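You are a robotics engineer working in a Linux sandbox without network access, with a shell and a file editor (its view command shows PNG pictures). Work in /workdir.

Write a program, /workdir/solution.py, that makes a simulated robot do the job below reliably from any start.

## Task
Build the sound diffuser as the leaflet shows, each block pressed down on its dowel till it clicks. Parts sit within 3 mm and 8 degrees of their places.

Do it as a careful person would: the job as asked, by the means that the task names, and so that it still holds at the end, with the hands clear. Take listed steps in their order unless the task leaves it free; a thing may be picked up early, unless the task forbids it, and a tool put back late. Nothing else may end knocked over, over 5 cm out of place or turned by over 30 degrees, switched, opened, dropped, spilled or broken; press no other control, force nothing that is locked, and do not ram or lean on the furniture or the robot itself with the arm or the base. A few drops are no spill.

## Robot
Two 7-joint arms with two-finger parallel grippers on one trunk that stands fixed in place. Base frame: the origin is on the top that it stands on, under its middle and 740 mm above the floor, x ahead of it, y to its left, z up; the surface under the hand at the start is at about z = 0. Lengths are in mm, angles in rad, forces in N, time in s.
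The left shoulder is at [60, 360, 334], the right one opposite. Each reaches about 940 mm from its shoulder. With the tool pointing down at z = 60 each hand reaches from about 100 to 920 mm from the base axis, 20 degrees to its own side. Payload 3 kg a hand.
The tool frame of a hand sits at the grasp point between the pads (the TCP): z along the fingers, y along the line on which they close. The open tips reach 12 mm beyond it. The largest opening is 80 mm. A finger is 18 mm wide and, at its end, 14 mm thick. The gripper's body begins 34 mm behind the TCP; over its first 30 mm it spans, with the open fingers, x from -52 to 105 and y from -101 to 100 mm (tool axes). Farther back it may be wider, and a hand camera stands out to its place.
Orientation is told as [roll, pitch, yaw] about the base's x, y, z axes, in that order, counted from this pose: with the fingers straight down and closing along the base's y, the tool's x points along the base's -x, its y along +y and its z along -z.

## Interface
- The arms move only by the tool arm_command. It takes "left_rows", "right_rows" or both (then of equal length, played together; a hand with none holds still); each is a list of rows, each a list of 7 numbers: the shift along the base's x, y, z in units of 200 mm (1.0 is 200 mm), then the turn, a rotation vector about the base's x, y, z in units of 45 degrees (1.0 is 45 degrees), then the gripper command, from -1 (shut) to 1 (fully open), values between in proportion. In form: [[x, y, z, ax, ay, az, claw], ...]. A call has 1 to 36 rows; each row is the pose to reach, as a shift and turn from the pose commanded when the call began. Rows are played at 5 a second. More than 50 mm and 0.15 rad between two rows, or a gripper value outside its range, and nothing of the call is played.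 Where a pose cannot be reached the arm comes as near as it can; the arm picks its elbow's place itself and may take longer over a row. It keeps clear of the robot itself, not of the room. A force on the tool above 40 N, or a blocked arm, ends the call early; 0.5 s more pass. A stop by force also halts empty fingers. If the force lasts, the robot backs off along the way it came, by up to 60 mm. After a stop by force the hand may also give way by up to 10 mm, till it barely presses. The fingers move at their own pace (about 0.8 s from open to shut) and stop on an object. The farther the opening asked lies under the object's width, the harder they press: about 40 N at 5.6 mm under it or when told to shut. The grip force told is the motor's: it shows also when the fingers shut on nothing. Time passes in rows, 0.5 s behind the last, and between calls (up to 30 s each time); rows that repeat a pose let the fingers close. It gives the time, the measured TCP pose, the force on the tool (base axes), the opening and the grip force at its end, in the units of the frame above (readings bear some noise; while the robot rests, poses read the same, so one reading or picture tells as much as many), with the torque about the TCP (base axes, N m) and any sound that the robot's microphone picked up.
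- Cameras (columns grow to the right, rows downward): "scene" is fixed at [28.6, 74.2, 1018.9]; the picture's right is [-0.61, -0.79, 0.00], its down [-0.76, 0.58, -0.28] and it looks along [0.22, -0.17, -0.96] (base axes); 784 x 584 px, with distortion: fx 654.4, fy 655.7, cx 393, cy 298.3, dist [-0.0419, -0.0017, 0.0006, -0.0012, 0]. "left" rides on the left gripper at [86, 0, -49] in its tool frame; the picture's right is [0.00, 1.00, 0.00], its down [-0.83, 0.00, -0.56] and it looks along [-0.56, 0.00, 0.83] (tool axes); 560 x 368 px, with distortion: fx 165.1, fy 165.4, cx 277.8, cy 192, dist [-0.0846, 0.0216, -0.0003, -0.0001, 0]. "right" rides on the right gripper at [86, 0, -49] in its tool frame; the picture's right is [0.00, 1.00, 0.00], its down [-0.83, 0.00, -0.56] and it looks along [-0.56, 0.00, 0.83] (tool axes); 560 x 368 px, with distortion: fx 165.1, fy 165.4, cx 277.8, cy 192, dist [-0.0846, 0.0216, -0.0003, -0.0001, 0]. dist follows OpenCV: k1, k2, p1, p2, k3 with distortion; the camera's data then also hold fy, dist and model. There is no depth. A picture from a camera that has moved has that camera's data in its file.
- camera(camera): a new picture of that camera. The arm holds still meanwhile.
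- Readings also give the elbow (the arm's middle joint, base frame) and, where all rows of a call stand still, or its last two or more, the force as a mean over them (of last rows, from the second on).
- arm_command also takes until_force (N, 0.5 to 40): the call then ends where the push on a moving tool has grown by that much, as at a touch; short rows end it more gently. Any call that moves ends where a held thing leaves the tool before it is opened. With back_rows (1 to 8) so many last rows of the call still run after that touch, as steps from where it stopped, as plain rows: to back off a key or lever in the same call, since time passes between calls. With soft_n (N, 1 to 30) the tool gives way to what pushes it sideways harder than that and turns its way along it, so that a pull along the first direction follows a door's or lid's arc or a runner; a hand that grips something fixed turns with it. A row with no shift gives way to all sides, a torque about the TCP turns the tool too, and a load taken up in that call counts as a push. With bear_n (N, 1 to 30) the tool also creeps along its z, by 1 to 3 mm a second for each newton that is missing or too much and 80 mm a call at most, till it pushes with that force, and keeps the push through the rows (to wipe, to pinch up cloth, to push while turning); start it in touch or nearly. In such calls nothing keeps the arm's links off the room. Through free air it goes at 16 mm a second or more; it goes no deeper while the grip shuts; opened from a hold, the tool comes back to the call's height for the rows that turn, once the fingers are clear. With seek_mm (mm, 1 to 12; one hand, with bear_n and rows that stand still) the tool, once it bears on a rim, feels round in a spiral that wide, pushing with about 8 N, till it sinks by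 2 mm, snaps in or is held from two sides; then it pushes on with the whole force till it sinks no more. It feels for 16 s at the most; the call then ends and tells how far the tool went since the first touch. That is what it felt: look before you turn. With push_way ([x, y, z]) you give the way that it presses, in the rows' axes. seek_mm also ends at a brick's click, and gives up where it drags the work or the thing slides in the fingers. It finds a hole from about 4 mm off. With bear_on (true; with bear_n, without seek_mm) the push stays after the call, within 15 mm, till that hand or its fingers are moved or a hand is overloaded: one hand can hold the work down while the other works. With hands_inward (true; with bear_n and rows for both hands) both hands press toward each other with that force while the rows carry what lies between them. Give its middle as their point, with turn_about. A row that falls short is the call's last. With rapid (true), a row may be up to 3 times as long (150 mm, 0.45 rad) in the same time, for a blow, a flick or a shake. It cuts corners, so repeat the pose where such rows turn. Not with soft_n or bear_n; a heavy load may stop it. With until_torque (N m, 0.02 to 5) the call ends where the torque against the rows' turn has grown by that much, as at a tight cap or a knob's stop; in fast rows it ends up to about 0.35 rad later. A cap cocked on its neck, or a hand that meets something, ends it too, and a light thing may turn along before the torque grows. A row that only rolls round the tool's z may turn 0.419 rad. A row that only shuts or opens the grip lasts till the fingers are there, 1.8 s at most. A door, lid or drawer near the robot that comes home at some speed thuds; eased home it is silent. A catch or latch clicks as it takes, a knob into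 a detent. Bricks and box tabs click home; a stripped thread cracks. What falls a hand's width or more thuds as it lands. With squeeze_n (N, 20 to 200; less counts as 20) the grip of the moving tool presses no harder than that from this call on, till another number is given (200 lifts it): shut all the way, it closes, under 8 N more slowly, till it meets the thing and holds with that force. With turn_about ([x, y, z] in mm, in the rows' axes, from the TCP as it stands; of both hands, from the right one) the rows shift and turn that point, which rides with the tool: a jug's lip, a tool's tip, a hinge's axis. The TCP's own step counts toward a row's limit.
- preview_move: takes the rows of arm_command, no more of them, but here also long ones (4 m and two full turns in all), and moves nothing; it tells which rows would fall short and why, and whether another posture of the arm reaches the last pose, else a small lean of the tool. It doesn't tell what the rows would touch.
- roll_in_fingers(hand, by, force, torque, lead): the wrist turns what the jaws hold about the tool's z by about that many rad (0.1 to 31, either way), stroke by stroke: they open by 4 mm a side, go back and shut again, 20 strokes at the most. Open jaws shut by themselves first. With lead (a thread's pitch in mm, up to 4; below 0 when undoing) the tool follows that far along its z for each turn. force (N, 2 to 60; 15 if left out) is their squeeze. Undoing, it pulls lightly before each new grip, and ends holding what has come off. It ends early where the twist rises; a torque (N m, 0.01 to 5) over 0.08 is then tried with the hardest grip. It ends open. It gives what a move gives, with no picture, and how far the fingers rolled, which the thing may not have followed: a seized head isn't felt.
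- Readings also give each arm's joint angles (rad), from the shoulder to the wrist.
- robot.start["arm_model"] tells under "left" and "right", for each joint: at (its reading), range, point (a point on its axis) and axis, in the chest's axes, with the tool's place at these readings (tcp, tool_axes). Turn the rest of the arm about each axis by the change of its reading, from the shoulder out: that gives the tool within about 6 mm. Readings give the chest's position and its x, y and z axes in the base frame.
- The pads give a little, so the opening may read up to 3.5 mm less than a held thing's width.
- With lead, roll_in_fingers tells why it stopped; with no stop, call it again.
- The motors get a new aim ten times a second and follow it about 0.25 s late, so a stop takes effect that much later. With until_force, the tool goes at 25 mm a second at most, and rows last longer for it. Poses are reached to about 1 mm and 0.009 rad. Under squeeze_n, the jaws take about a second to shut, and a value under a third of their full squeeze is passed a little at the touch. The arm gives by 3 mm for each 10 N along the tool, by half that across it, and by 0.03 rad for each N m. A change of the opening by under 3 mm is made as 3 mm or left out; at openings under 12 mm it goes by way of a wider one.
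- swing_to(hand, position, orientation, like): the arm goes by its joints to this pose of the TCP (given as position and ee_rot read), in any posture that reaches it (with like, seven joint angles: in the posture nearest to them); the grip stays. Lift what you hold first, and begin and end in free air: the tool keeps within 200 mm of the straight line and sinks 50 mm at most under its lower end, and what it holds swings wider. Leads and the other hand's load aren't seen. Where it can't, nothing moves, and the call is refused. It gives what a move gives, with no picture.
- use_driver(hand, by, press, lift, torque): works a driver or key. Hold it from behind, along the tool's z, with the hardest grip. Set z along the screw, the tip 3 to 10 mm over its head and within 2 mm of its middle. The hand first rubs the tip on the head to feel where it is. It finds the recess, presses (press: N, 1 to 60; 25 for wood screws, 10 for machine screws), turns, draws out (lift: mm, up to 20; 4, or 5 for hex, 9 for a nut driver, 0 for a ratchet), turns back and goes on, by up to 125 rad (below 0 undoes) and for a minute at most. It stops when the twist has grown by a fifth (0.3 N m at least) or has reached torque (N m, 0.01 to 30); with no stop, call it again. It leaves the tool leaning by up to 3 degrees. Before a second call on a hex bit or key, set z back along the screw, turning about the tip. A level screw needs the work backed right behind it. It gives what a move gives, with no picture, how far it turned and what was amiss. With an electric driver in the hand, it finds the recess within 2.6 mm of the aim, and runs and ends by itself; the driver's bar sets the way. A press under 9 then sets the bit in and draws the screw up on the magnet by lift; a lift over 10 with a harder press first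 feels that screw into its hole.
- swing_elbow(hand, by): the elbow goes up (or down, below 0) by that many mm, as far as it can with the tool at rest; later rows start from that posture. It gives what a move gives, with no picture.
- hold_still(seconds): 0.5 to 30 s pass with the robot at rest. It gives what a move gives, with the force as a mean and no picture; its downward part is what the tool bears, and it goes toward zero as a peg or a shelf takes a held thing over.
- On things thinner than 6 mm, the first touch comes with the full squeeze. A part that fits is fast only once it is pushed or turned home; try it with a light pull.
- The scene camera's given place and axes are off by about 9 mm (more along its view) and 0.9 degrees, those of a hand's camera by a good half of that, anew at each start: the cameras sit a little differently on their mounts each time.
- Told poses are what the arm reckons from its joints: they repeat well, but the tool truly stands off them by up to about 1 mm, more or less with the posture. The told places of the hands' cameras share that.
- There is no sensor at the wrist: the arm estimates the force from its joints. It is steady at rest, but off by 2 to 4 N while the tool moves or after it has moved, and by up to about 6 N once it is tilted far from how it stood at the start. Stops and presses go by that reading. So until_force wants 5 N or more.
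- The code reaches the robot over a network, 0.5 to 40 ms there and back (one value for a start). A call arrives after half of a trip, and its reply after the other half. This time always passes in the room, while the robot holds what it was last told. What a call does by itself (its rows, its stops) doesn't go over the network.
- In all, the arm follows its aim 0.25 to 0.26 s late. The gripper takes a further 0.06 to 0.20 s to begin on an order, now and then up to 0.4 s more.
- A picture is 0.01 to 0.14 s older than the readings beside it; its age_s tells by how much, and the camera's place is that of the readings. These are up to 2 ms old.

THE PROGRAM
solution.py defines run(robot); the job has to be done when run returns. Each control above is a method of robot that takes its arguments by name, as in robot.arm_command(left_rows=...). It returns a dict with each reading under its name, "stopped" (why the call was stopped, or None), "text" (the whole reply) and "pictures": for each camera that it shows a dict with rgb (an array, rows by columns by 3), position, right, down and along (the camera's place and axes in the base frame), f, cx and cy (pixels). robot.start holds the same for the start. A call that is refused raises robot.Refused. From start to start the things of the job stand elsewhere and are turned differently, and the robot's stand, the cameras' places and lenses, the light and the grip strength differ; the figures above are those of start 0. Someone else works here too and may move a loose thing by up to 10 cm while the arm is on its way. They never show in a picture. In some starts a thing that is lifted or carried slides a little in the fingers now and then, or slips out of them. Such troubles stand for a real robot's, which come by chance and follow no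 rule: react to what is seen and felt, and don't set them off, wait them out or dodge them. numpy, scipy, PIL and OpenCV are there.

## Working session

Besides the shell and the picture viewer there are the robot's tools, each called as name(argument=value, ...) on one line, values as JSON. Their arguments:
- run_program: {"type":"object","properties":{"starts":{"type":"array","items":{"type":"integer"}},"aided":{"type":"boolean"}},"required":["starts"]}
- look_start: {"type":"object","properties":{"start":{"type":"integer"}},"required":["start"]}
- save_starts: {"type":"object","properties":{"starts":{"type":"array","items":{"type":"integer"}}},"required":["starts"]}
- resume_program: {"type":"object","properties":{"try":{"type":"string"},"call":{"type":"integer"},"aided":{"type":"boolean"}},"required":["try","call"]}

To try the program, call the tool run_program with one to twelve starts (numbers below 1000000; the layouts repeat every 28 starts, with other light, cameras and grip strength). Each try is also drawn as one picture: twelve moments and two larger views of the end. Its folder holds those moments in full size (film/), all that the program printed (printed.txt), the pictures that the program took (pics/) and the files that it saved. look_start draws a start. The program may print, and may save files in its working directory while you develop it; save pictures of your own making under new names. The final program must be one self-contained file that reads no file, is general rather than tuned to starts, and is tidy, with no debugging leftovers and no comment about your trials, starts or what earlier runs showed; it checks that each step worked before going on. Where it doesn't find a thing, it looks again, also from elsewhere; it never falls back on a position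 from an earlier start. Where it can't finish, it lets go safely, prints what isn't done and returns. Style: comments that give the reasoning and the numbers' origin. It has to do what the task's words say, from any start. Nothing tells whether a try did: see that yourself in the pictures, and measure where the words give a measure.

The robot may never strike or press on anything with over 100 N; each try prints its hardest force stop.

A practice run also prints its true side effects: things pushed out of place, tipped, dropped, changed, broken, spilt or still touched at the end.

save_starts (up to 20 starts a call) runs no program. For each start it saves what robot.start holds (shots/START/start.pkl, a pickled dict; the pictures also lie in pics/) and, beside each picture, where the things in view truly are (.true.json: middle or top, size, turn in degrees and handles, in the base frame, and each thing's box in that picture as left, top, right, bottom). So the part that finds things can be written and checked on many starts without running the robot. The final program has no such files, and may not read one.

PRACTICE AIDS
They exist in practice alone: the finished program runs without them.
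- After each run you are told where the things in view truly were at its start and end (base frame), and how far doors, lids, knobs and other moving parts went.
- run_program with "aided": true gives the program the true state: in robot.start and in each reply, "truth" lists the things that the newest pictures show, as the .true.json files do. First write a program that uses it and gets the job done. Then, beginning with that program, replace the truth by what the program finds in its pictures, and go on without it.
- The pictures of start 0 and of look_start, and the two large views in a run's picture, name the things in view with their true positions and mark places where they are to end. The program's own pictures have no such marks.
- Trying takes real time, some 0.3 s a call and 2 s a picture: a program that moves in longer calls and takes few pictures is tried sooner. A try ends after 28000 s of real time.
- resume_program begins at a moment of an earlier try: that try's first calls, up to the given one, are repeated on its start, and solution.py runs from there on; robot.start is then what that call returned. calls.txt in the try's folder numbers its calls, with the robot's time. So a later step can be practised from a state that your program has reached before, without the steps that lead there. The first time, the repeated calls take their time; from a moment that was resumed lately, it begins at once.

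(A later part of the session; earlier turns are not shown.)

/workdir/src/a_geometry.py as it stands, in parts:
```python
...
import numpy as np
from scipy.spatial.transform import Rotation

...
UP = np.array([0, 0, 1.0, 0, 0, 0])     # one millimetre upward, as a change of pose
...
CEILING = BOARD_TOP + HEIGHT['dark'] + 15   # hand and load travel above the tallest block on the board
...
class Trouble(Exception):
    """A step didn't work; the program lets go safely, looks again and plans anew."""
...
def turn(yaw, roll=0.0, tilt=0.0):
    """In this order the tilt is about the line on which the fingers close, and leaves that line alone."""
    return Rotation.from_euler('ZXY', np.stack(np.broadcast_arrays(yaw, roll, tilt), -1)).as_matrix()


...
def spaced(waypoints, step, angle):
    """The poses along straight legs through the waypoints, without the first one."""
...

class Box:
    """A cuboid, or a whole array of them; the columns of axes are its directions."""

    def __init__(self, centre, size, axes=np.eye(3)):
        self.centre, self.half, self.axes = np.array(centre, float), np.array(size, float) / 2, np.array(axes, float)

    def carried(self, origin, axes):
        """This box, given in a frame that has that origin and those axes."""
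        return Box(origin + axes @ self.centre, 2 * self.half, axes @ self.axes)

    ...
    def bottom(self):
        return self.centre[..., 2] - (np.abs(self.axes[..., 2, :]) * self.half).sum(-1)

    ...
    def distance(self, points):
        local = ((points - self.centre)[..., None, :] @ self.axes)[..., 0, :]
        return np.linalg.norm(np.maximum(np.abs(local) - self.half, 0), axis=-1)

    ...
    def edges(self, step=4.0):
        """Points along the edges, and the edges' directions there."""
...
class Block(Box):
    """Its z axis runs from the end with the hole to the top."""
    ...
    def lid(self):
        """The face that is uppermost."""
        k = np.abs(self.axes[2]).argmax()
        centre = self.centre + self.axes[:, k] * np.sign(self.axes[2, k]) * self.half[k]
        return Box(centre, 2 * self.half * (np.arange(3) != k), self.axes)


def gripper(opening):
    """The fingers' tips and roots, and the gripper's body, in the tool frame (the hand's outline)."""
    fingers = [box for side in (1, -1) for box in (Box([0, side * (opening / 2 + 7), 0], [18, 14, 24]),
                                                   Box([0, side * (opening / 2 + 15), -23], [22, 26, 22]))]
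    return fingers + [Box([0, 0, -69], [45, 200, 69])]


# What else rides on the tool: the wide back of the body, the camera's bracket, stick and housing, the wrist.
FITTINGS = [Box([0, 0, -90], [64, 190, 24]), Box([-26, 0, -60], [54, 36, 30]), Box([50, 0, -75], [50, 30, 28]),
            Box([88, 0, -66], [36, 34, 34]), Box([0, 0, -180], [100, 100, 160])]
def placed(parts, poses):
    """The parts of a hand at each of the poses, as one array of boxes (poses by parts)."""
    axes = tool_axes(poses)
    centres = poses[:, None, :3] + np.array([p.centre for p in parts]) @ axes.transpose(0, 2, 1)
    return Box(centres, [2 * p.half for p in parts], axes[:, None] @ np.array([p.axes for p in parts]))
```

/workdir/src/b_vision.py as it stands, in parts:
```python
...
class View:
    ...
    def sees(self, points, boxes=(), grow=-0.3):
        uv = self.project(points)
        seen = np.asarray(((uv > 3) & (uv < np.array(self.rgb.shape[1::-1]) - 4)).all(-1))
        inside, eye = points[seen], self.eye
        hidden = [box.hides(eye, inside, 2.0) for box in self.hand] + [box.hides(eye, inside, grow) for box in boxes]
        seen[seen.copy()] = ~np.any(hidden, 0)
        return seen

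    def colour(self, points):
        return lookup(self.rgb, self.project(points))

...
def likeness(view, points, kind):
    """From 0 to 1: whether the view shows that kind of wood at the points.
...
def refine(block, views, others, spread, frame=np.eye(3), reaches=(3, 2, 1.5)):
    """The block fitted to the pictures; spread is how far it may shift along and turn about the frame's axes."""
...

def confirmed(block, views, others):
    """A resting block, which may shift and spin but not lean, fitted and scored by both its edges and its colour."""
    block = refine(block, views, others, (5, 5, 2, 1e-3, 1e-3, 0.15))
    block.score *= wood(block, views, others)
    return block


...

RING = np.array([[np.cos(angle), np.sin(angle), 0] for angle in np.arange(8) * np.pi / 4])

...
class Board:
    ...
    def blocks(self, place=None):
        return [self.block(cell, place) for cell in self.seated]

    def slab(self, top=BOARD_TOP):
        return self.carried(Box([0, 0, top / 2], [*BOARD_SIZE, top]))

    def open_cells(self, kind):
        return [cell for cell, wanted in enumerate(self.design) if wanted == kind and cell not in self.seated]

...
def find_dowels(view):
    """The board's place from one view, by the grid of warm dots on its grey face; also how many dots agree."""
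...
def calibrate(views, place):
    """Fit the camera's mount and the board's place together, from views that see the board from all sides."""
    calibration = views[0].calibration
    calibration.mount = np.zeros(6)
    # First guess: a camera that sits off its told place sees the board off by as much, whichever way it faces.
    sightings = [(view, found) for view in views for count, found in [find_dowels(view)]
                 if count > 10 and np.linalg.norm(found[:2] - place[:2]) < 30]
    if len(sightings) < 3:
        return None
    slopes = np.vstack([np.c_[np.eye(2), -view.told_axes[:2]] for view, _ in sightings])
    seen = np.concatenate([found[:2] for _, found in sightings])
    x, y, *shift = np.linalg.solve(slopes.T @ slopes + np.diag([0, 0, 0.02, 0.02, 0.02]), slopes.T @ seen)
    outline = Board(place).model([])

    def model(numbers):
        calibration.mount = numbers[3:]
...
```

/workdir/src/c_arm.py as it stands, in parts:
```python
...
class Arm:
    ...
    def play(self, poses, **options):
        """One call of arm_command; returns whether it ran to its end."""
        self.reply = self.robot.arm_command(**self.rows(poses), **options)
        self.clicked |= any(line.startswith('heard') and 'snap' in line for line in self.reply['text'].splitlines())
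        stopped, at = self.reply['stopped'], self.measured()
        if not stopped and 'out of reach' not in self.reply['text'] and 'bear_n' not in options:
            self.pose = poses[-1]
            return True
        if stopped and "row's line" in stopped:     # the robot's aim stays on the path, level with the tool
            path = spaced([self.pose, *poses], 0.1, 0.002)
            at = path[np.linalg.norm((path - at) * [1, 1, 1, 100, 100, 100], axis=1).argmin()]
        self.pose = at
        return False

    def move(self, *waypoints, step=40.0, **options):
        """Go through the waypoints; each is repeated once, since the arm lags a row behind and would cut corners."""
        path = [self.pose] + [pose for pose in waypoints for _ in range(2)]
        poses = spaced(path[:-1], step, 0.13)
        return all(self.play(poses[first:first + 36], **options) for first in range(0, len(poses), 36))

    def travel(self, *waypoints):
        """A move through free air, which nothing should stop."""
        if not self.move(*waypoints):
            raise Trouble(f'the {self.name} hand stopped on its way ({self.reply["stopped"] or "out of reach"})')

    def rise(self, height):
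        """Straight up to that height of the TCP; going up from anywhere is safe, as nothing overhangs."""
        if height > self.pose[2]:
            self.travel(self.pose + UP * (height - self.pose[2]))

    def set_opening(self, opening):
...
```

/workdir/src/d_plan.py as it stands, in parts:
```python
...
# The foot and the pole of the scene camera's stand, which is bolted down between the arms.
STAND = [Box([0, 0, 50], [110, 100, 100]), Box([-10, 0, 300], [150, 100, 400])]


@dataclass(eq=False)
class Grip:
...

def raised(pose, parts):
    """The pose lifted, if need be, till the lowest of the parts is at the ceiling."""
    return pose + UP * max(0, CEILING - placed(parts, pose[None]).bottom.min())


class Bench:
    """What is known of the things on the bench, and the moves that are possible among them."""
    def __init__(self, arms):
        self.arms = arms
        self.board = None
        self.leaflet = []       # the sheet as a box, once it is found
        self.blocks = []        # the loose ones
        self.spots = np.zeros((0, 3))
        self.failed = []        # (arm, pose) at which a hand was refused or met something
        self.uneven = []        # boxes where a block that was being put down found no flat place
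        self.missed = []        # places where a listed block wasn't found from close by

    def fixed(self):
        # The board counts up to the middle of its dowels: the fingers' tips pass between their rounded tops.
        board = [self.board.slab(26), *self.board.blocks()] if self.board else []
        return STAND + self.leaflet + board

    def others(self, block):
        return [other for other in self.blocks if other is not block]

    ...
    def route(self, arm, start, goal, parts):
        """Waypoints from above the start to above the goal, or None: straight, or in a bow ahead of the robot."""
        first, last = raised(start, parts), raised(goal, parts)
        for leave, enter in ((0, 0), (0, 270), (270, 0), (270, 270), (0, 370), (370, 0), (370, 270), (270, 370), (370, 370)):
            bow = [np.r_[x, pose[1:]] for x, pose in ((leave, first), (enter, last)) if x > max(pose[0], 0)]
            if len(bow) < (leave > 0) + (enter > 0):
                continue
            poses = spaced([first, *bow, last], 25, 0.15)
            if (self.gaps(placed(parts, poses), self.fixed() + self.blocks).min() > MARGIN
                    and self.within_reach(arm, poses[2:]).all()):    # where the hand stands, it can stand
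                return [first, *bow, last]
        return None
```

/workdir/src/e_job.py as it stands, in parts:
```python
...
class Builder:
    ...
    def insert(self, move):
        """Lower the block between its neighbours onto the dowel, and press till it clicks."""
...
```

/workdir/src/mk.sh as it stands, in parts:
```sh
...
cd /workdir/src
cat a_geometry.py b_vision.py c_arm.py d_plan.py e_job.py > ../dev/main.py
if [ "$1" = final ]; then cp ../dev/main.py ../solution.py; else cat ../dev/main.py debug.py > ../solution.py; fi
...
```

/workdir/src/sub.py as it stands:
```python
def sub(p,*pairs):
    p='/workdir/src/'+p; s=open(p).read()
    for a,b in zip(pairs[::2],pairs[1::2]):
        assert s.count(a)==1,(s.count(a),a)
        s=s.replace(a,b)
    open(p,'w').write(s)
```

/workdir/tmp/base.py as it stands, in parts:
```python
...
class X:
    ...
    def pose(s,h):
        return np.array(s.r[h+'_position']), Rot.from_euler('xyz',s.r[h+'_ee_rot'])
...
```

View /workdir/tmp/a.png

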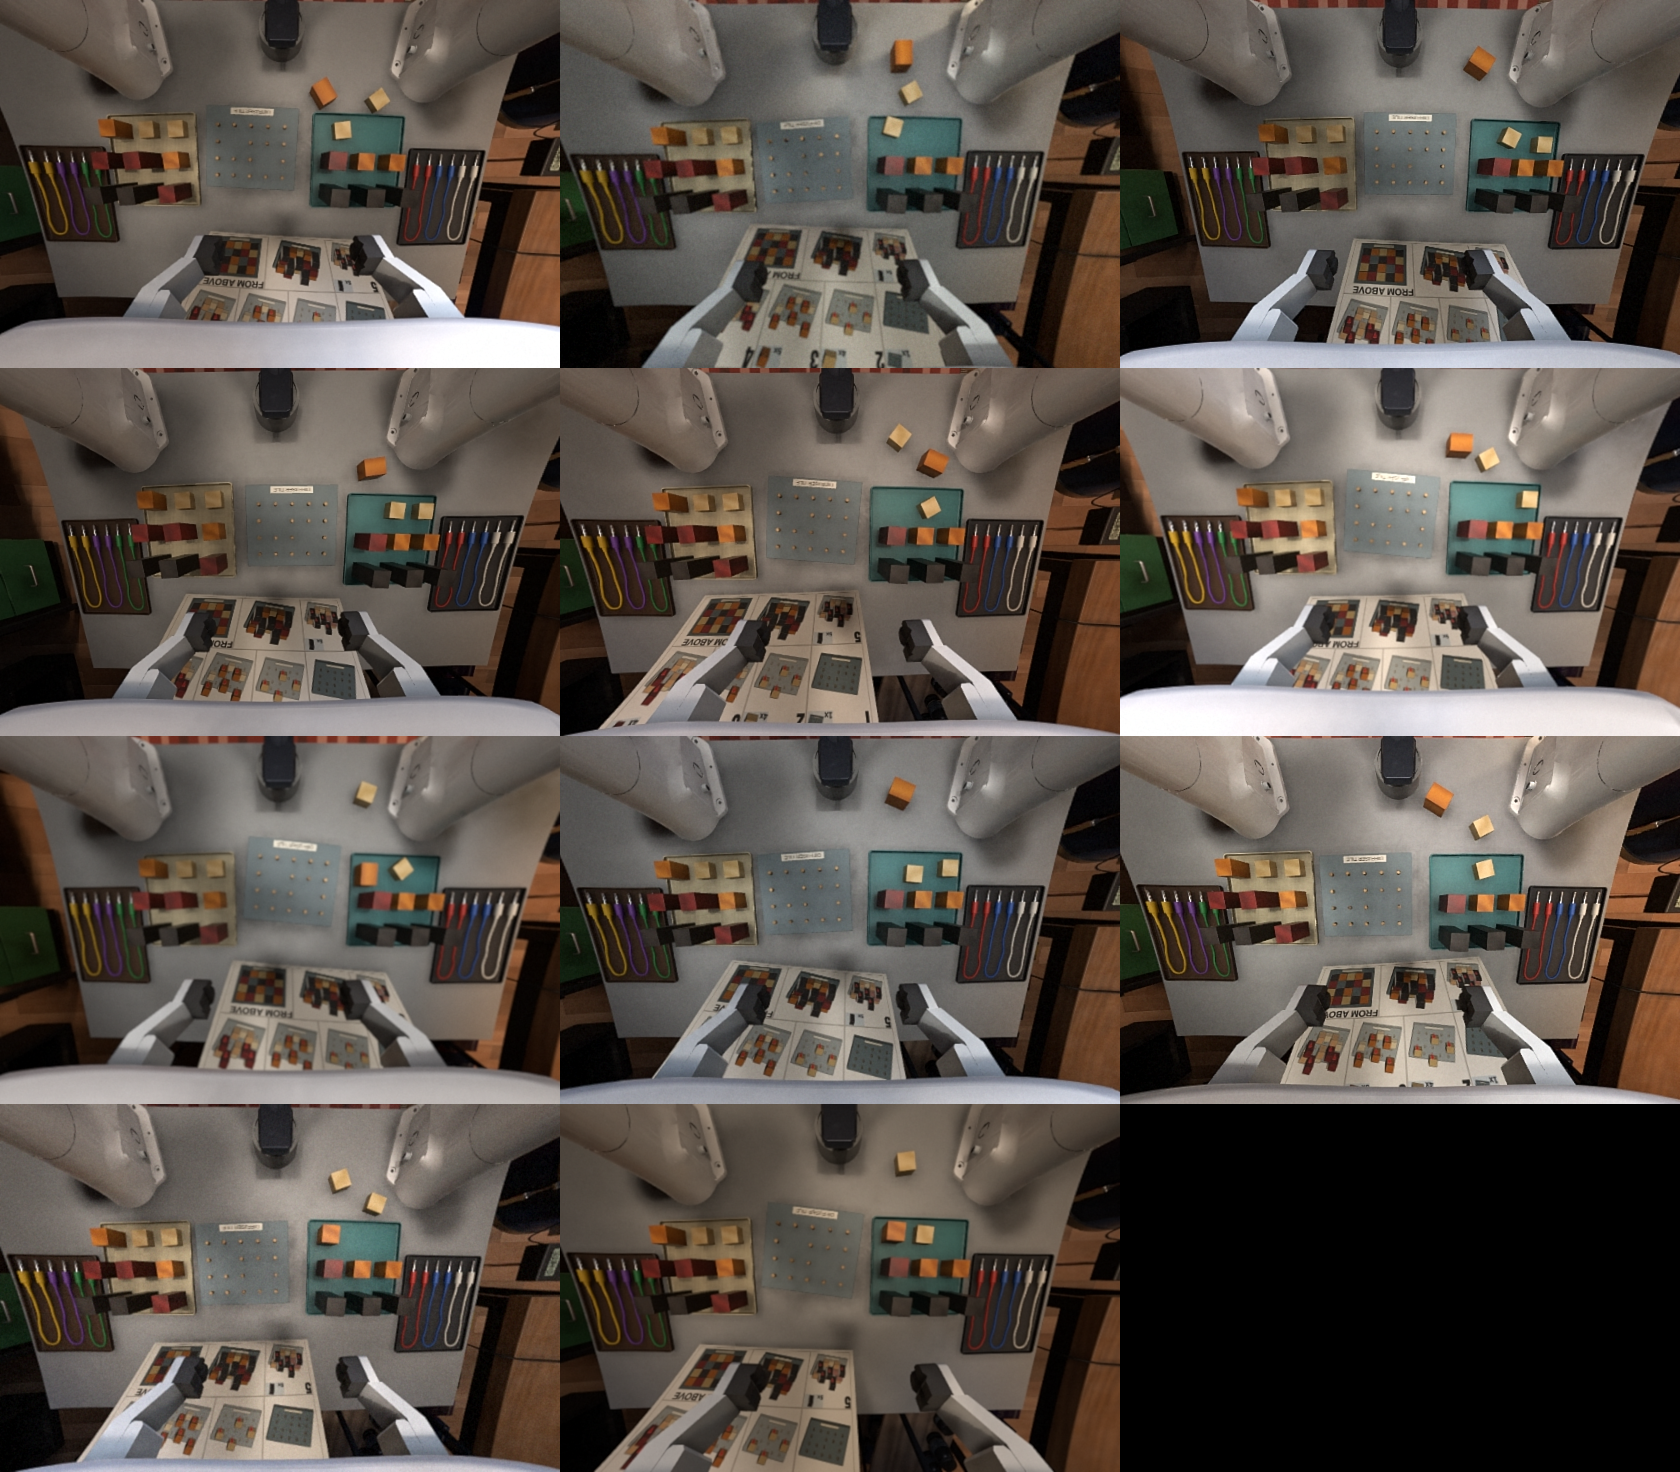

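```bash
cd /workdir/src; cp -r /workdir/src /workdir/src_019; cat > /tmp/e1.py <<'E'
import sys; sys.path.insert(0,'/workdir/src')
from sub import sub
# A
sub('b_vision.py',
"""    sightings = [(view, found) for view in views for count, found in [find_dowels(view)]
                 if count > 10 and np.linalg.norm(found[:2] - place[:2]) < 30]
""","""    grids = [find_dowels(view) for view in views]
    enough = max(10, 0.85 * max(count for count, _ in grids))   # a part of the grid fits at several places
    sightings = [(view, found) for view, (count, found) in zip(views, grids)
                 if count > enough and np.linalg.norm(found[:2] - place[:2]) < 30]
""",
"""RING = np.array(""",
'''def tumbled(views, kind, known, near, reach):
    """The block that suits the pictures best within reach of a place, however it lies or leans.

    Thousands of guesses are rated by the colour that the views agree on inside them and by their edges. The
    better ones breed guesses nearby, round by round, and the last dozen are fitted.
    """
    step, count, rng = 5.0, 6000, np.random.default_rng(0)
    corner = near * [1, 1, 0] - [reach + 60, reach + 60, 10]
    space = corner + step * np.moveaxis(np.indices([int(2 * (reach + 60) / step)] * 2 + [48]), 0, -1)
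    known = [box for box in known if box.distance(near) < reach + 150]
    seen = np.array([view.sees(space, known) for view in views])
    vote = sum(shown * likeness(view, space, kind) for view, shown in zip(views, seen)) / (seen.sum(0) + 0.3)
    vote[np.any([space[..., 2] < 0] + [box.distance(space) == 0 for box in known], 0)] = -1
    shape = Block(kind, [0, 0, 0], np.eye(3))
    skin = Box([0, 0, 0], 2 * shape.half - 7).edges(14)[0]
    rim, ways = shape.edges(11)
    outward = np.sign(rim) * (np.abs(rim) > shape.half - 0.1)   # the normals of the two faces at each edge

    def cells(points):
        return tuple(np.moveaxis(np.clip(np.rint((points - corner) / step), 0, np.array(vote.shape) - 1).astype(int), -1, 0))

    def rate(centres, spins):
        turned = spins.as_matrix().transpose(0, 2, 1)
        points, along = centres[:, None] + rim @ turned, ways @ turned
        support, total, at = 0, 30, cells(points)
        for view, unhidden in zip(views, seen):
            eye = spins.apply(view.eye - centres, inverse=True)
            shown = (((eye[:, None] - rim) * outward).max(-1) > 0) & unhidden[at]
            support, total = support + (view.support(points, along) * shown).sum(1), total + shown.sum(1)
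        return vote[cells(centres[:, None] + skin @ turned)].mean(1) + WEIGHT * support / total

    odds = np.maximum(ndimage.gaussian_filter(np.maximum(vote, 0), 1.5), 0.01) ** 6
    odds *= (vote >= 0) & (np.linalg.norm((space - near)[..., :2], axis=-1) < reach)
    centres = rng.choice(space.reshape(-1, 3), count, p=odds.ravel() / odds.sum())
    # Most blocks come to rest on a face or an edge, and on the bench; so most first guesses do, too.
    yaws, rolls, tilts = rng.uniform(0, 2 * np.pi, (3, count))
    sort = rng.integers(5, size=count)
    axes = turn(yaws, rolls * (sort > 2), np.choose(sort, [0, np.pi / 2, tilts, np.pi / 2, tilts]))
    centres[::2, 2] = 2 + np.abs(axes[::2, 2]) @ shape.half
    spins = Rotation.from_matrix(axes)
    best = np.argsort(-rate(centres, spins))
    for keep, spread in zip(np.geomspace(count / 6, 12, 14).astype(int), np.geomspace(5, 1, 14)):
        brood = count // keep // 2
        parents = np.repeat(best[:keep], brood)
        size = spread * rng.uniform(0.3, 1.3, (len(parents), 1))
        size[::brood] = 0
        centres = centres[parents] + size * rng.normal(size=(len(parents), 3))
        spins = Rotation.from_rotvec(size / shape.half.max() * rng.normal(size=(len(parents), 3))) * spins[parents]
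        ratings = rate(centres, spins).reshape(keep, brood)
        best = (ratings.argmax(1) + brood * np.arange(keep))[np.argsort(-ratings.max(1))]
    found = []
    for centre, axes in zip(centres[best], spins[best].as_matrix()):
        found.append(confirmed(Block(kind, centre, axes), views, known, lean=0.1))
        found.append(confirmed(found[-1].levelled(), views, known))
    return max(found, key=lambda block: block.score + 0.04 * block.level)


WEIGHT = 1.5
RING = np.array(''',
'''def confirmed(block, views, others):
    """A resting block, which may shift and spin but not lean, fitted and scored by both its edges and its colour."""
    block = refine(block, views, others, (5, 5, 2, 1e-3, 1e-3, 0.15))
''','''def confirmed(block, views, others, lean=1e-3):
    """A resting block, fitted and scored by both its edges and its colour."""
    block = refine(block, views, others, (5, 5, 2, lean, lean, 0.15))
''')
sub('a_geometry.py',
"from scipy.spatial","from scipy import ndimage\nfrom scipy.spatial",
'''        return Box(centre, 2 * self.half * (np.arange(3) != k), self.axes)
''','''        return Box(centre, 2 * self.half * (np.arange(3) != k), self.axes)

    @property
    def level(self):
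        return np.abs(self.axes[2]).max() > np.cos(0.02)

    def levelled(self):
        """The block turned by the least angle that makes its uppermost face level."""
        k = np.abs(self.axes[2]).argmax()
        spin = Rotation.align_vectors([UP[:3]], [self.axes[:, k] * np.sign(self.axes[2, k])])[0]
        return Block(self.kind, self.centre, spin.as_matrix() @ self.axes)
''')
# D
sub('c_arm.py',
"""        self.pose = at
        return False
""","""        self.pose = at
        if stopped and 'left the tool' in stopped:
            raise Trouble('a block slipped out of the fingers')
        return False
""",
'''        """A move through free air, which nothing should stop."""
        if not self.move(*waypoints):
            raise Trouble(f'the {self.name} hand stopped on its way ({self.reply["stopped"] or "out of reach"})')
''','''        """A move through free air. If it is stopped all the same, the hand goes back 60 mm the way it came."""
        path = np.vstack([self.pose, spaced([self.pose, *waypoints], 20, 0.06)])
        if not self.move(*waypoints):
            reason = self.reply['stopped'] or 'out of reach'
            self.move(*path[nearest(path, self.pose)::-1][:4])
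            raise Trouble(f'the {self.name} hand stopped on its way ({reason})')
''',
"""            at = path[np.linalg.norm((path - at) * [1, 1, 1, 100, 100, 100], axis=1).argmin()]
""","""            at = path[nearest(path, at)]
""",
'''        if height > self.pose[2]:
            self.travel(self.pose + UP * (height - self.pose[2]))
''','''        if height > self.pose[2]:
            self.move(self.pose + UP * (height - self.pose[2]))
''')
sub('a_geometry.py',
'''class Box:
''','''def nearest(poses, pose):
    """Which of the poses is nearest to the given one; a radian counts as 100 mm."""
    return np.linalg.norm((poses - pose) * [1, 1, 1, 100, 100, 100], axis=1).argmin()


class Box:
''')
# B, C, E, F
sub('d_plan.py',
"""STAND = [Box([0, 0, 50], [110, 100, 100]), Box([-10, 0, 300], [150, 100, 400])]
""","""STAND = [Box([0, 0, 50], [110, 100, 100]), Box([-10, 0, 300], [150, 100, 400])]
# What stands beyond the bench's far edge isn't surveyed, so hand and wrist stay on this side of it.
BEYOND = Box([850, 0, 400], [400, 3000, 1600])
""",
'''def raised(pose, parts):
    """The pose lifted, if need be, till the lowest of the parts is at the ceiling."""
    return pose + UP * max(0, CEILING - placed(parts, pose[None]).bottom.min())


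''','',
"""        self.missed = []        # places where a listed block wasn't found from close by
""","""        self.lost = []          # blocks as they were last seen, before they slipped or were struck off the list
""",
"""[self.board.slab(26), *self.board.blocks()] if self.board else []
        return STAND + self.leaflet + board
""","""[self.board.slab(28), *self.board.blocks()] if self.board else []
        return STAND + [BEYOND] + self.leaflet + board

    def raised(self, pose, parts):
        \"\"\"The pose lifted, if need be, till the lowest of the parts is at the ceiling and above all blocks.\"\"\"
        ceiling = max([CEILING] + [block.top + 15 for block in self.blocks])
        return pose + UP * max(0, ceiling - placed(parts, pose[None]).bottom.min())

    def lacks(self, kind):
        \"\"\"How many blocks of this kind the plan still needs that aren't on the list.\"\"\"
        return len(self.board.open_cells(kind)) - sum(block.kind == kind for block in self.blocks)

    def strike_off(self, block):
        self.blocks = self.others(block)
        self.lost.append(block)
""",
"""        first, last = raised(start, parts), raised(goal, parts)
""","""        first, last = self.raised(start, parts), self.raised(goal, parts)
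""",
"""            bow = [np.r_[x, pose[1:]] for x, pose in ((leave, first), (enter, last)) if x > max(pose[0], 0)]
            if len(bow) < (leave > 0) + (enter > 0):
                continue
""","""            bow = [np.r_[x, pose[1:]] for x, pose in ((leave, first), (enter, last)) if x]
""")
E
python /tmp/e1.py; grep -n "raised(" *.py; grep -n "no way there" -B8 -A3 ../runs/019_start11/trace.txt | cut -c1-220 | head -30; grep -n -i "refused\|no way" ../runs/019_start11/calls.txt | head; sed -n 304,345p ../runs/019_start11/trace.txt | cut -c1-250
```

```text
d_plan.py:76:    def raised(self, pose, parts):
d_plan.py:243:        first, last = self.raised(start, parts), self.raised(goal, parts)
e_job.py:256:        self.arm.rise(raised(self.arm.pose, gripper(80) + FITTINGS)[2])
e_job.py:363:            arm.rise(raised(arm.pose, gripper(80) + FITTINGS)[2])
e_job.py:366:        arm.rise(raised(arm.pose, parts)[2])
    594.8 r 16 [227.25 112.02 159.9    3.06   0.    -0.  ]  err [-153.15   24.88    0.9    63.08] F [-1.5  1.1 -0.4] w 0.0 row 8 (right): the held thing left the tool; the commanded pose is now the ['heard: thud']
TROUBLE the right hand stopped on its way (stopped in row 8 (right hand): the held thing left the tool; the commanded pose is now the measured one)
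    603.4 r 36 [ 377.96 -259.26  286.75    0.63   -0.      0.37]  err [-0.06 -0.74  0.15  0.05] F [-3.6  2.8 -1.3] w 79.9  
    605.0 r 5 [ 397.23 -330.    309.25    0.      0.      0.44]  err [-0.03 -0.5   0.15 -0.33] F [-3.   1.6 -0.5] w 79.9  
   pic 72 look_from
    608.5 r 11 [347.23   0.   339.25   0.     0.     0.44]  err [ 0.57 -1.    0.35 -0.16] F [-1.2  1.2 -2.6] w 79.9  
   pic 73 look_from
    611.4 r 11 [322.03 185.47 304.54   1.05   0.     0.35]  err [-0.33 -0.87 -0.14  0.05] F [0.1 0.9 0.1] w 79.9  
   pic 74 look_from
    614.1 r 7 [170.   136.18 276.81   1.57   0.     0.17]  err [ 0.2  -0.18  0.39 -0.18] F [0.8 0.2 1. ] w 79.9  
   pic 75 look_from
  search 15 [242.16  32.47  -4.93] 0.53 0.1s
  board [242.16  32.47  -4.93] True 0.1s
STOCK True 4 7s d(360,-224,53)0.97/3.3 d(360,221,52)0.86/3.8 d(360,297,52)0.85/2.9 d(360,-300,52)0.83/3.3 d(361,371,53)0.67/2.7 r(285,-224,41)0.89/3.1 r(360,-149,41)0.87/3.5 r(463,-213,36)0.86/2.8 r(285,-300,40)0.85/3.1 h(285,296,28)0.96/3.3 h(285,-1
   PREVIEW right [[170.0, 136.18, 276.81, 1.57, 0.0, 0.17], [270.0, 112.89, 148.92, 3.93, 0.0, -0.26], [37.03, 112.89, 148.92, 3.93, 0.0, -0.26], [37.03, 112.89, 27.6, 3.93, 0.0, -0.26], [37.03, 112.89, 159.8, 3.93, 0.0, -0.26], [237.16, 111.19, 159.
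   PREVIEW right [[170.0, 136.18, 276.81, 1.57, 0.0, 0.17], [270.0, 112.89, 148.92, 3.93, 0.0, -0.26], [37.03, 112.89, 148.92, 3.93, 0.0, -0.26], [37.03, 112.89, 27.6, 3.93, 0.0, -0.26], [37.03, 112.89, 159.8, 3.93, 0.0, -0.26]] [-1.05 -0.05  2.41  2
MOVE right pale [ 36.5  112.36  15.3 ] [ 37.52 113.39  27.31   3.93   0.    -0.52] 54.0 -> None [ 69.26 136.73  24.51   3.67   0.    -0.52] cost 7.7 cpu 228
    630.0 r 28 [ 37.52 113.39 149.89   3.93   0.    -0.52]  err [-0.72 -0.29  0.11  0.2 ] F [-1.2  1.9 -2.3] w 53.9  
   pic 76 pick
  follow pale [ 37.03 113.66  14.14] d [ 0.53  1.3  -1.16] score 0.62 sure 1.4 
    630.8 r 1 [ 38.05 114.69 149.89   3.93  -0.    -0.52]  err [0.35 0.31 0.21 0.13] F [-1.3  0.8 -1.3] w 53.9  
    635.3 r 20 [ 38.05 114.69  51.53   3.93  -0.    -0.52] {'until_force': 10} err [0.35 0.01 0.17 0.15] F [-0.5  3.1  0.3] w 53.9  
   pic 77 pick
  follow pale [ 36.17 112.48  13.45] d [-0.86 -1.18 -0.69] score 0.57 sure 1.4 
    636.1 r 1 [ 37.2  113.51  51.53   3.93   0.    -0.52]  err [ 0.1  -0.01 -0.13  0.32] F [-1.2  2.8 -0.4] w 53.9  
    637.9 r 6 [ 37.2  113.51  25.46   3.93   0.    -0.52] {'until_force': 10} err [ 0.1  -0.31 -0.66 -0.05] F [-0.5  3.   1. ] w 53.9  
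   pic 78 pick
  follow pale [ 35.42 112.49  13.48] d [-0.75  0.01  0.03] score 0.45 sure 1.4 
    639.1 r 1 [ 37.2  113.51  25.46   3.93   0.    -0.52]  err [ 0.1  -0.21 -0.66 -0.08] F [-0.7  3.   1. ] w 37.4  
    641.2 r 8 [ 69.26 136.73 159.51   3.67   0.    -0.52]  err [-0.16 -0.53  0.19  0.06] F [-1.4  1.6 -3. ] w 37.4  
    646.0 r 21 [ 69.26 136.73  54.51   3.67   0.    -0.52] {'until_force': 10} err [ 0.04 -0.13  0.19  0.17] F [-1.   2.4  0.1] w 37.4  
   pic 79 check_hold
  hold [ 3.79  0.18 10.59] pitch 30.04 score 0.52
    646.9 r 1 [ 69.66 137.17  54.51   3.67   0.    -0.52]  err [-0.16  0.13  0.19  0.23] F [-2.   2.  -0.3] w 37.4  
    650.3 r 16 [ 69.66 137.17  15.56   3.67   0.    -0.52] {'until_force': 10} err [-0.06 -0.17  9.34  0.23] F [-3.3  1.3  1. ] w 37.4 row 15 (right): the force on the tool changed by as much as was asked; the 
    651.3 r 1 [ 69.66 137.17  24.91   3.67   0.    -0.52]  err [-0.06 -0.27 -0.01  0.23] F [-3.1  1.5 -0.1] w 54.3  
    652.6 r 4 [ 69.66 137.17 149.9    3.67   0.    -0.52]  err [ 0.44 -0.47  0.5   0.17] F [ 0.3  1.8 -4.1] w 54.3  
   pic 80 put_down
  follow pale [ 69.13 136.75  13.02] d [ 1.17  0.95 -0.82] score 0.71 sure 1.4 
   PREVIEW right [[69.66, 137.17, 149.9, 3.67, 0.0, -0.52], [69.13, 136.75, 147.0, 3.68, -0.0, 0.0], [69.13, 136.75, 25.42, 3.68, -0.0, 0.0], [69.13, 136.75, 159.9, 3.68, -0.0, 0.0], [236.41, 111.26, 159.9, 3.06, 0.0, 0.0], [236.41, 111.26, 44.9, 3.0
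   PREVIEW right [[69.66, 137.17, 149.9, 3.67, 0.0, -0.52], [69.13, 136.75, 147.0, 3.68, -0.0, 0.0], [69.13, 136.75, 25.42, 3.68, -0.0, 0.0], [69.13, 136.75, 159.9, 3.68, -0.0, 0.0]] [-0.92 -0.45  2.29  2.12  0.76  1.24 -2.75] rt: row 2, 3, 4 (row 2:
   PREVIEW right [[69.66, 137.17, 149.9, 3.67, 0.0, -0.52], [270.0, 136.75, 147.0, 2.1, -0.0, -0.0], [69.13, 136.75, 147.0, 2.1, -0.0, -0.0], [69.13, 136.75, 25.42, 2.1, -0.0, -0.0], [69.13, 136.75, 159.9, 2.1, -0.0, -0.0], [236.41, 111.26, 159.9, 1.
```

```bash
cd /workdir/runs; grep -n -B7 -A6 "no pale block can be taken" 019_start11/trace.txt | cut -c1-330 | head -60; grep -n "swing" 019_start11/trace.txt | cut -c1-200 | sed -n 1,60p; grep -n -B3 -A3 "TROUBLE.*out of reach" 019_start{0,21,3,4}/trace.txt | cut -c1-300
```

```text
257-    482.6 r 1 [191.01  38.64  44.98   1.49  -0.    -0.01]  err [0.19 0.66 0.32 0.38] F [-1.5  2.3 -1.5] w 42.2  
258-    483.8 r 3 [191.01  38.64 147.09   1.49  -0.    -0.01]  err [-0.21  0.36  0.71  0.43] F [ 0.9  1.6 -2.4] w 42.2  
259-   pic 60 insert
260-  search 15 [242.    32.65  -4.85] 0.52 0.1s
261-  board [242.    32.65  -4.85] True 0.1s
262-  seated 17 True 0.71
263-   swing left [-1.43  0.4  -0.15  1.45  0.    1.3   0.  ] [-1.4   0.4  -0.18  1.45  0.01  1.3  -0.01] None
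264:TROUBLE no pale block can be taken
265-    508.5 r 1 [191.01  38.64 147.09   1.49  -0.    -0.01]  err [-0.11  0.56  0.71  0.43] F [ 1.1  1.6 -2.2] w 42.2  
266-    512.3 r 14 [ 397.23 -330.    309.25    0.      0.      0.44]  err [-0.13  0.5   0.75  0.02] F [-1.5  1.7 -0.8] w 80.1  
267-   pic 61 look_from
268-    515.9 r 11 [347.23   0.   339.25   0.     0.     0.44]  err [0.17 0.3  0.55 0.11] F [-0.5  0.6 -0.2] w 80.1  
269-   pic 62 look_from
270-    519.2 r 11 [322.03 185.47 304.54   1.05   0.     0.35]  err [ 0.37  0.23 -0.14  0.2 ] F [ 0.   1.1 -1. ] w 80.1  
--
272-    521.2 r 7 [170.   136.18 276.81   1.57   0.     0.17]  err [0.5  0.12 0.39 0.39] F [-0.4  2.1 -1. ] w 80.1  
273-   pic 64 look_from
274-  search 15 [241.81  32.32  -4.91] 0.55 0.2s
275-  board [241.81  32.32  -4.91] True 0.2s
276-STOCK True 4 10s d(360,-224,53)0.96/3.3 d(360,296,52)0.84/3.0 d(360,221,51)0.83/3.8 d(360,-300,52)0.78/3.3 d(361,370,53)0.68/2.7 r(464,-213,36)0.89/2.8 r(285,-225,41)0.88/3.1 r(360,-150,41)0.85/3.5 r(285,-300,40)0.83/3.0 h(285,296,28)0.96/3.3 h(210,-300,27)0.88/2.9 h(285,-149,29)0.88/2.6 h(285,372,27)0.86/2.5 h(223,207,24)L0
277-   PREVIEW right [[170.0, 136.18, 276.81, 1.57, 0.0, 0.17], [270.0, 150.69, 147.0, 4.41, -0.0, 0.0], [38.98, 150.69, 147.0, 4.41, -0.0, 0.0], [38.98, 150.69, 27.59, 4.41, -0.0, 0.0], [38.98, 150.69, 159.9, 4.41, -0.0, 0.0], [236.04, 111.1, 159.9, 3.06, 0.0, -0.0], [236.04, 111.1, 44.9, 3.06, 0.0, -0.0]] [ 0.39  0.06  0.98  2
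278-   PREVIEW right [[170.0, 136.18, 276.81, 1.57, 0.0, 0.17], [270.0, 150.69, 147.0, 4.41, -0.0, 0.0], [38.98, 150.69, 147.0, 4.41, -0.0, 0.0], [38.98, 150.69, 27.59, 4.41, -0.0, 0.0], [38.98, 150.69, 159.9, 4.41, -0.0, 0.0]] [ 0.39  0.06  0.98  2.14 -0.09  1.13 -0.15] rt: row 8, 9 (row 8: the arm would meet the robot's body; 
279:TROUBLE no pale block can be taken
280-    557.8 r 15 [ 397.23 -330.    309.25    0.      0.      0.44]  err [ 0.17 -0.7   0.65  0.12] F [ 0.3  2.6 -1.4] w 80.1  
281-   pic 65 look_from
282-    560.6 r 11 [347.23   0.   339.25   0.     0.     0.44]  err [-0.03  0.7   1.25  0.14] F [-1.6  0.4 -1.2] w 80.1  
283-   pic 66 look_from
284-    563.5 r 11 [322.03 185.47 304.54   1.05   0.     0.35]  err [ 0.37 -0.07  0.46  0.29] F [-2.2  1.5 -0.4] w 80.1  
285-   pic 67 look_from
2:   swing left [-2.08  0.4   0.51  1.5   0.    1.3   0.  ] [-2.02  0.39  0.44  1.49  0.03  1.31 -0.02] None
19:   swing right [-2.08  0.4   0.51  1.5   0.    1.3   0.  ] [-2.03  0.39  0.44  1.5   0.03  1.3  -0.02] None
20:   swing left [-0.51 -0.46  0.    2.36  0.    1.24 -0.01] [-0.52 -0.46  0.02  2.36  0.01  1.24 -0.01] None
75:   swing left [-1.42  0.4  -0.16  1.45  0.    1.3   0.  ] [-1.4   0.4  -0.18  1.46  0.01  1.3  -0.01] None
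76:   swing right [-0.51 -0.46  0.    2.36  0.    1.24 -0.01] [-0.52 -0.46  0.02  2.36  0.01  1.24 -0.01] None
120:   swing right [ 0.76 -0.4  -2.33  1.57  0.    1.3   0.  ] [ 0.7  -0.43 -2.25  1.58 -0.04  1.29  0.02] None
121:   swing left [-0.51 -0.46  0.    2.36  0.    1.24 -0.01] [-0.53 -0.46  0.02  2.36  0.01  1.24 -0.01] None
160:   swing left [-1.42  0.4  -0.15  1.45  0.    1.3   0.  ] [-1.38  0.41 -0.21  1.45  0.03  1.3  -0.02] None
161:   swing right [-0.51 -0.46  0.    2.36  0.    1.24 -0.01] [-0.52 -0.46  0.01  2.36  0.    1.24 -0.01] None
185:   swing left [ 0.36 -0.4  -1.93  1.71  0.    1.3   0.  ] [ 0.34 -0.42 -1.9   1.71 -0.02  1.29  0.01] None
263:   swing left [-1.43  0.4  -0.15  1.45  0.    1.3   0.  ] [-1.4   0.4  -0.18  1.45  0.01  1.3  -0.01] None
406:   swing left [ 0.75 -0.4  -2.32  1.58  0.    1.3   0.  ] [ 0.72 -0.41 -2.28  1.58 -0.02  1.3   0.01] None
454:   swing right [-1.79  0.4   0.22  1.46  0.    1.3   0.  ] [-1.77  0.4   0.19  1.46  0.01  1.3  -0.01] None
455:   swing left [-0.51 -0.46  0.    2.36  0.    1.24 -0.01] [-0.52 -0.46  0.01  2.37  0.01  1.24 -0.01] None
492:   swing right [ 0.36 -0.4  -1.93  1.71  0.    1.3   0.  ] [ 0.34 -0.42 -1.9   1.71 -0.02  1.3   0.02] None
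531:   swing left [ 0.29 -0.4  -1.86  1.74  0.    1.3   0.  ] [ 0.27 -0.42 -1.83  1.74 -0.02  1.3   0.02] None
532:   swing right [-0.51 -0.46  0.    2.36  0.    1.24 -0.01] [-0.52 -0.46  0.01  2.36  0.01  1.24 -0.01] None
571:   swing left [-0.06 -0.4  -1.51  1.87  0.    1.3   0.  ] [-0.07 -0.39 -1.51  1.88  0.01  1.29 -0.01] None
716:   swing right [ 0.54 -0.4  -2.11  1.64  0.    1.3   0.  ] [ 0.5  -0.43 -2.05  1.65 -0.04  1.3   0.02] None
717:   swing left [-0.51 -0.46  0.    2.36  0.    1.24 -0.01] [-0.52 -0.46  0.01  2.36  0.    1.23 -0.01] None
986:   swing left [-2.08  0.4   0.51  1.5   0.    1.3   0.  ] [-2.02  0.39  0.43  1.5   0.03  1.3  -0.02] None
019_start0/trace.txt-596-   pic 122 put_down
019_start0/trace.txt-597-  follow red [ 547.19 -366.41   19.36] d [-0.3   0.56 -0.9 ] score 0.81 sure 0.7 
019_start0/trace.txt-598-    833.0 l 31 [420.  560.  400.    0.5   0.    0. ]  err [ 111.3  -900.   -107.6   -88.67] F [-0.6  1.1 -0.3] w 79.9  ['left hand out of reach, approached as far as the arm can: row 5 (row 5: the arm is stretched; short by 36.0 mm and 0.0 rad)']
019_start0/trace.txt:599:TROUBLE the left hand stopped on its way (out of reach)
019_start0/trace.txt-600-    838.9 l 20 [397.23 330.   309.25   0.     0.     0.44]  err [ 0.87 -0.8  -0.65 -0.11] F [-2.3 -0.1 -0.9] w 79.9  
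019_start0/trace.txt-601-   pic 123 look_from
019_start0/trace.txt-602-    842.5 l 11 [347.23   0.   339.25   0.     0.     0.44]  err [ 1.37  0.7  -0.55  0.  ] F [-4.1 -0.4  0.7] w 79.9  
--
019_start21/trace.txt-247-   pic 51 put_down
019_start21/trace.txt-248-  follow honey [489.99 303.53  18.77] d [ 1.8  -1.05 -0.26] score 0.82 sure 2.2 
019_start21/trace.txt-249-    419.3 r 36 [ 422.89 -530.18  400.     -0.37   -0.      0.  ]  err [  79.11  832.78 -145.2   201.44] F [-1.7 -0.7 -1.2] w 79.6  ['right hand out of reach, approached as far as the arm can: row 4 (row 4: the arm is stretched; short by 37.0 mm and 0.0 rad)']
019_start21/trace.txt:250:TROUBLE the right hand stopped on its way (out of reach)
019_start21/trace.txt-251-    425.6 r 27 [ 397.23 -330.    309.25    0.      0.      0.44]  err [-0.23 -0.1  -0.15 -0.07] F [-1.7 -1.4 -2.9] w 79.6  
019_start21/trace.txt-252-   pic 52 look_from
019_start21/trace.txt-253-    428.7 r 11 [347.23   0.   339.25   0.     0.     0.44]  err [ 0.07 -0.1   0.35  0.11] F [-1.9 -0.2 -2.8] w 79.6  
--
019_start3/trace.txt-628-MOVE left red [  44.36 -128.96   37.46] [  44.37 -128.95   68.86   -4.72    0.      0.  ] 54.0 -> 14 [ 258.88 -154.19   88.9    -4.66    0.     -0.  ] cost 2.8 cpu 151
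019_start3/trace.txt-629-    880.8 l 36 [295.64 -11.36 190.25  -3.83   0.    -0.  ]  err [ 0.06 -0.24 -0.35 -0.11] F [-0.3  1.3  0.8] w 53.6  
019_start3/trace.txt-630-    885.6 l 14 [  44.37 -128.95  147.     -4.72    0.      0.  ]  err [ 7.13  0.85 -0.7   0.34] F [-0.8  0.4  0.3] w 53.6  ["left hand out of reach, approached as far as the arm can: row 14 (row 14: the arm would meet the robot's body; short by 8.0 mm and 0.0 rad)"]
019_start3/trace.txt:631:TROUBLE the left hand stopped on its way (out of reach)
019_start3/trace.txt-632-    886.4 l 1 [  51.5  -128.1   147.42   -4.71   -0.01    0.01]  err [ 0.5  -0.6   0.48 -0.  ] F [-0.5  0.7  0.3] w 53.6  
019_start3/trace.txt-633-    894.6 l 36 [362.85 206.19 265.51  -1.27  -0.     0.32]  err [ 0.55 -0.19 -0.01  0.03] F [-1.4  0.4 -1.4] w 79.9  
019_start3/trace.txt-634-    897.1 l 10 [397.23 330.   309.25   0.     0.     0.44]  err [ 0.67 -0.9  -0.05 -0.22] F [ 0.3  0.  -0.5] w 79.9  
--
019_start4/trace.txt-606-   PREVIEW left [[523.84, -284.55, 147.13, 1.05, -0.0, -0.01], [201.33, -400.69, 148.93, -3.12, 0.0, -0.26], [201.33, -400.69, 48.44, -3.12, 0.0, -0.26], [201.33, -400.69, 178.8, -3.12, 0.0, -0.26], [221.23, -123.27, 178.8, -1.55, 0.0, -0.26], [221.23, -123.27, 63.8, -1.55, 
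019_start4/trace.txt-607-   PREVIEW left [[523.84, -284.55, 147.13, 1.05, -0.0, -0.01], [201.33, -400.69, 148.93, -3.12, 0.0, -0.26], [201.33, -400.69, 48.44, -3.12, 0.0, -0.26], [201.33, -400.69, 178.8, -3.12, 0.0, -0.26]] [ 0.95  1.09  0.    0.82 -0.01  1.24  2.  ] t: row 7, 8, 9 (row 7: the arm w
019_start4/trace.txt-608-    959.0 l 30 [420.  560.  400.    0.5   0.    0. ]  err [ 102.   -842.9  -133.     31.23] F [0.1 0.3 0.3] w 79.7  ['left hand out of reach, approached as far as the arm can: row 4 (row 4: the arm is stretched; short by 24.0 mm and 0.0 rad)']
019_start4/trace.txt:609:TROUBLE the left hand stopped on its way (out of reach)
019_start4/trace.txt-610-    963.8 l 18 [397.23 330.   309.25   0.     0.     0.44]  err [-0.03  0.3  -0.05  0.23] F [ 0.2 -0.8  0.2] w 79.7  
019_start4/trace.txt-611-   pic 132 look_from
019_start4/trace.txt-612-    966.7 l 11 [347.23   0.   339.25   0.     0.     0.44]  err [ 0.67 -0.2  -0.35  0.22] F [-2.1  1.9  0.4] w 79.7  
```

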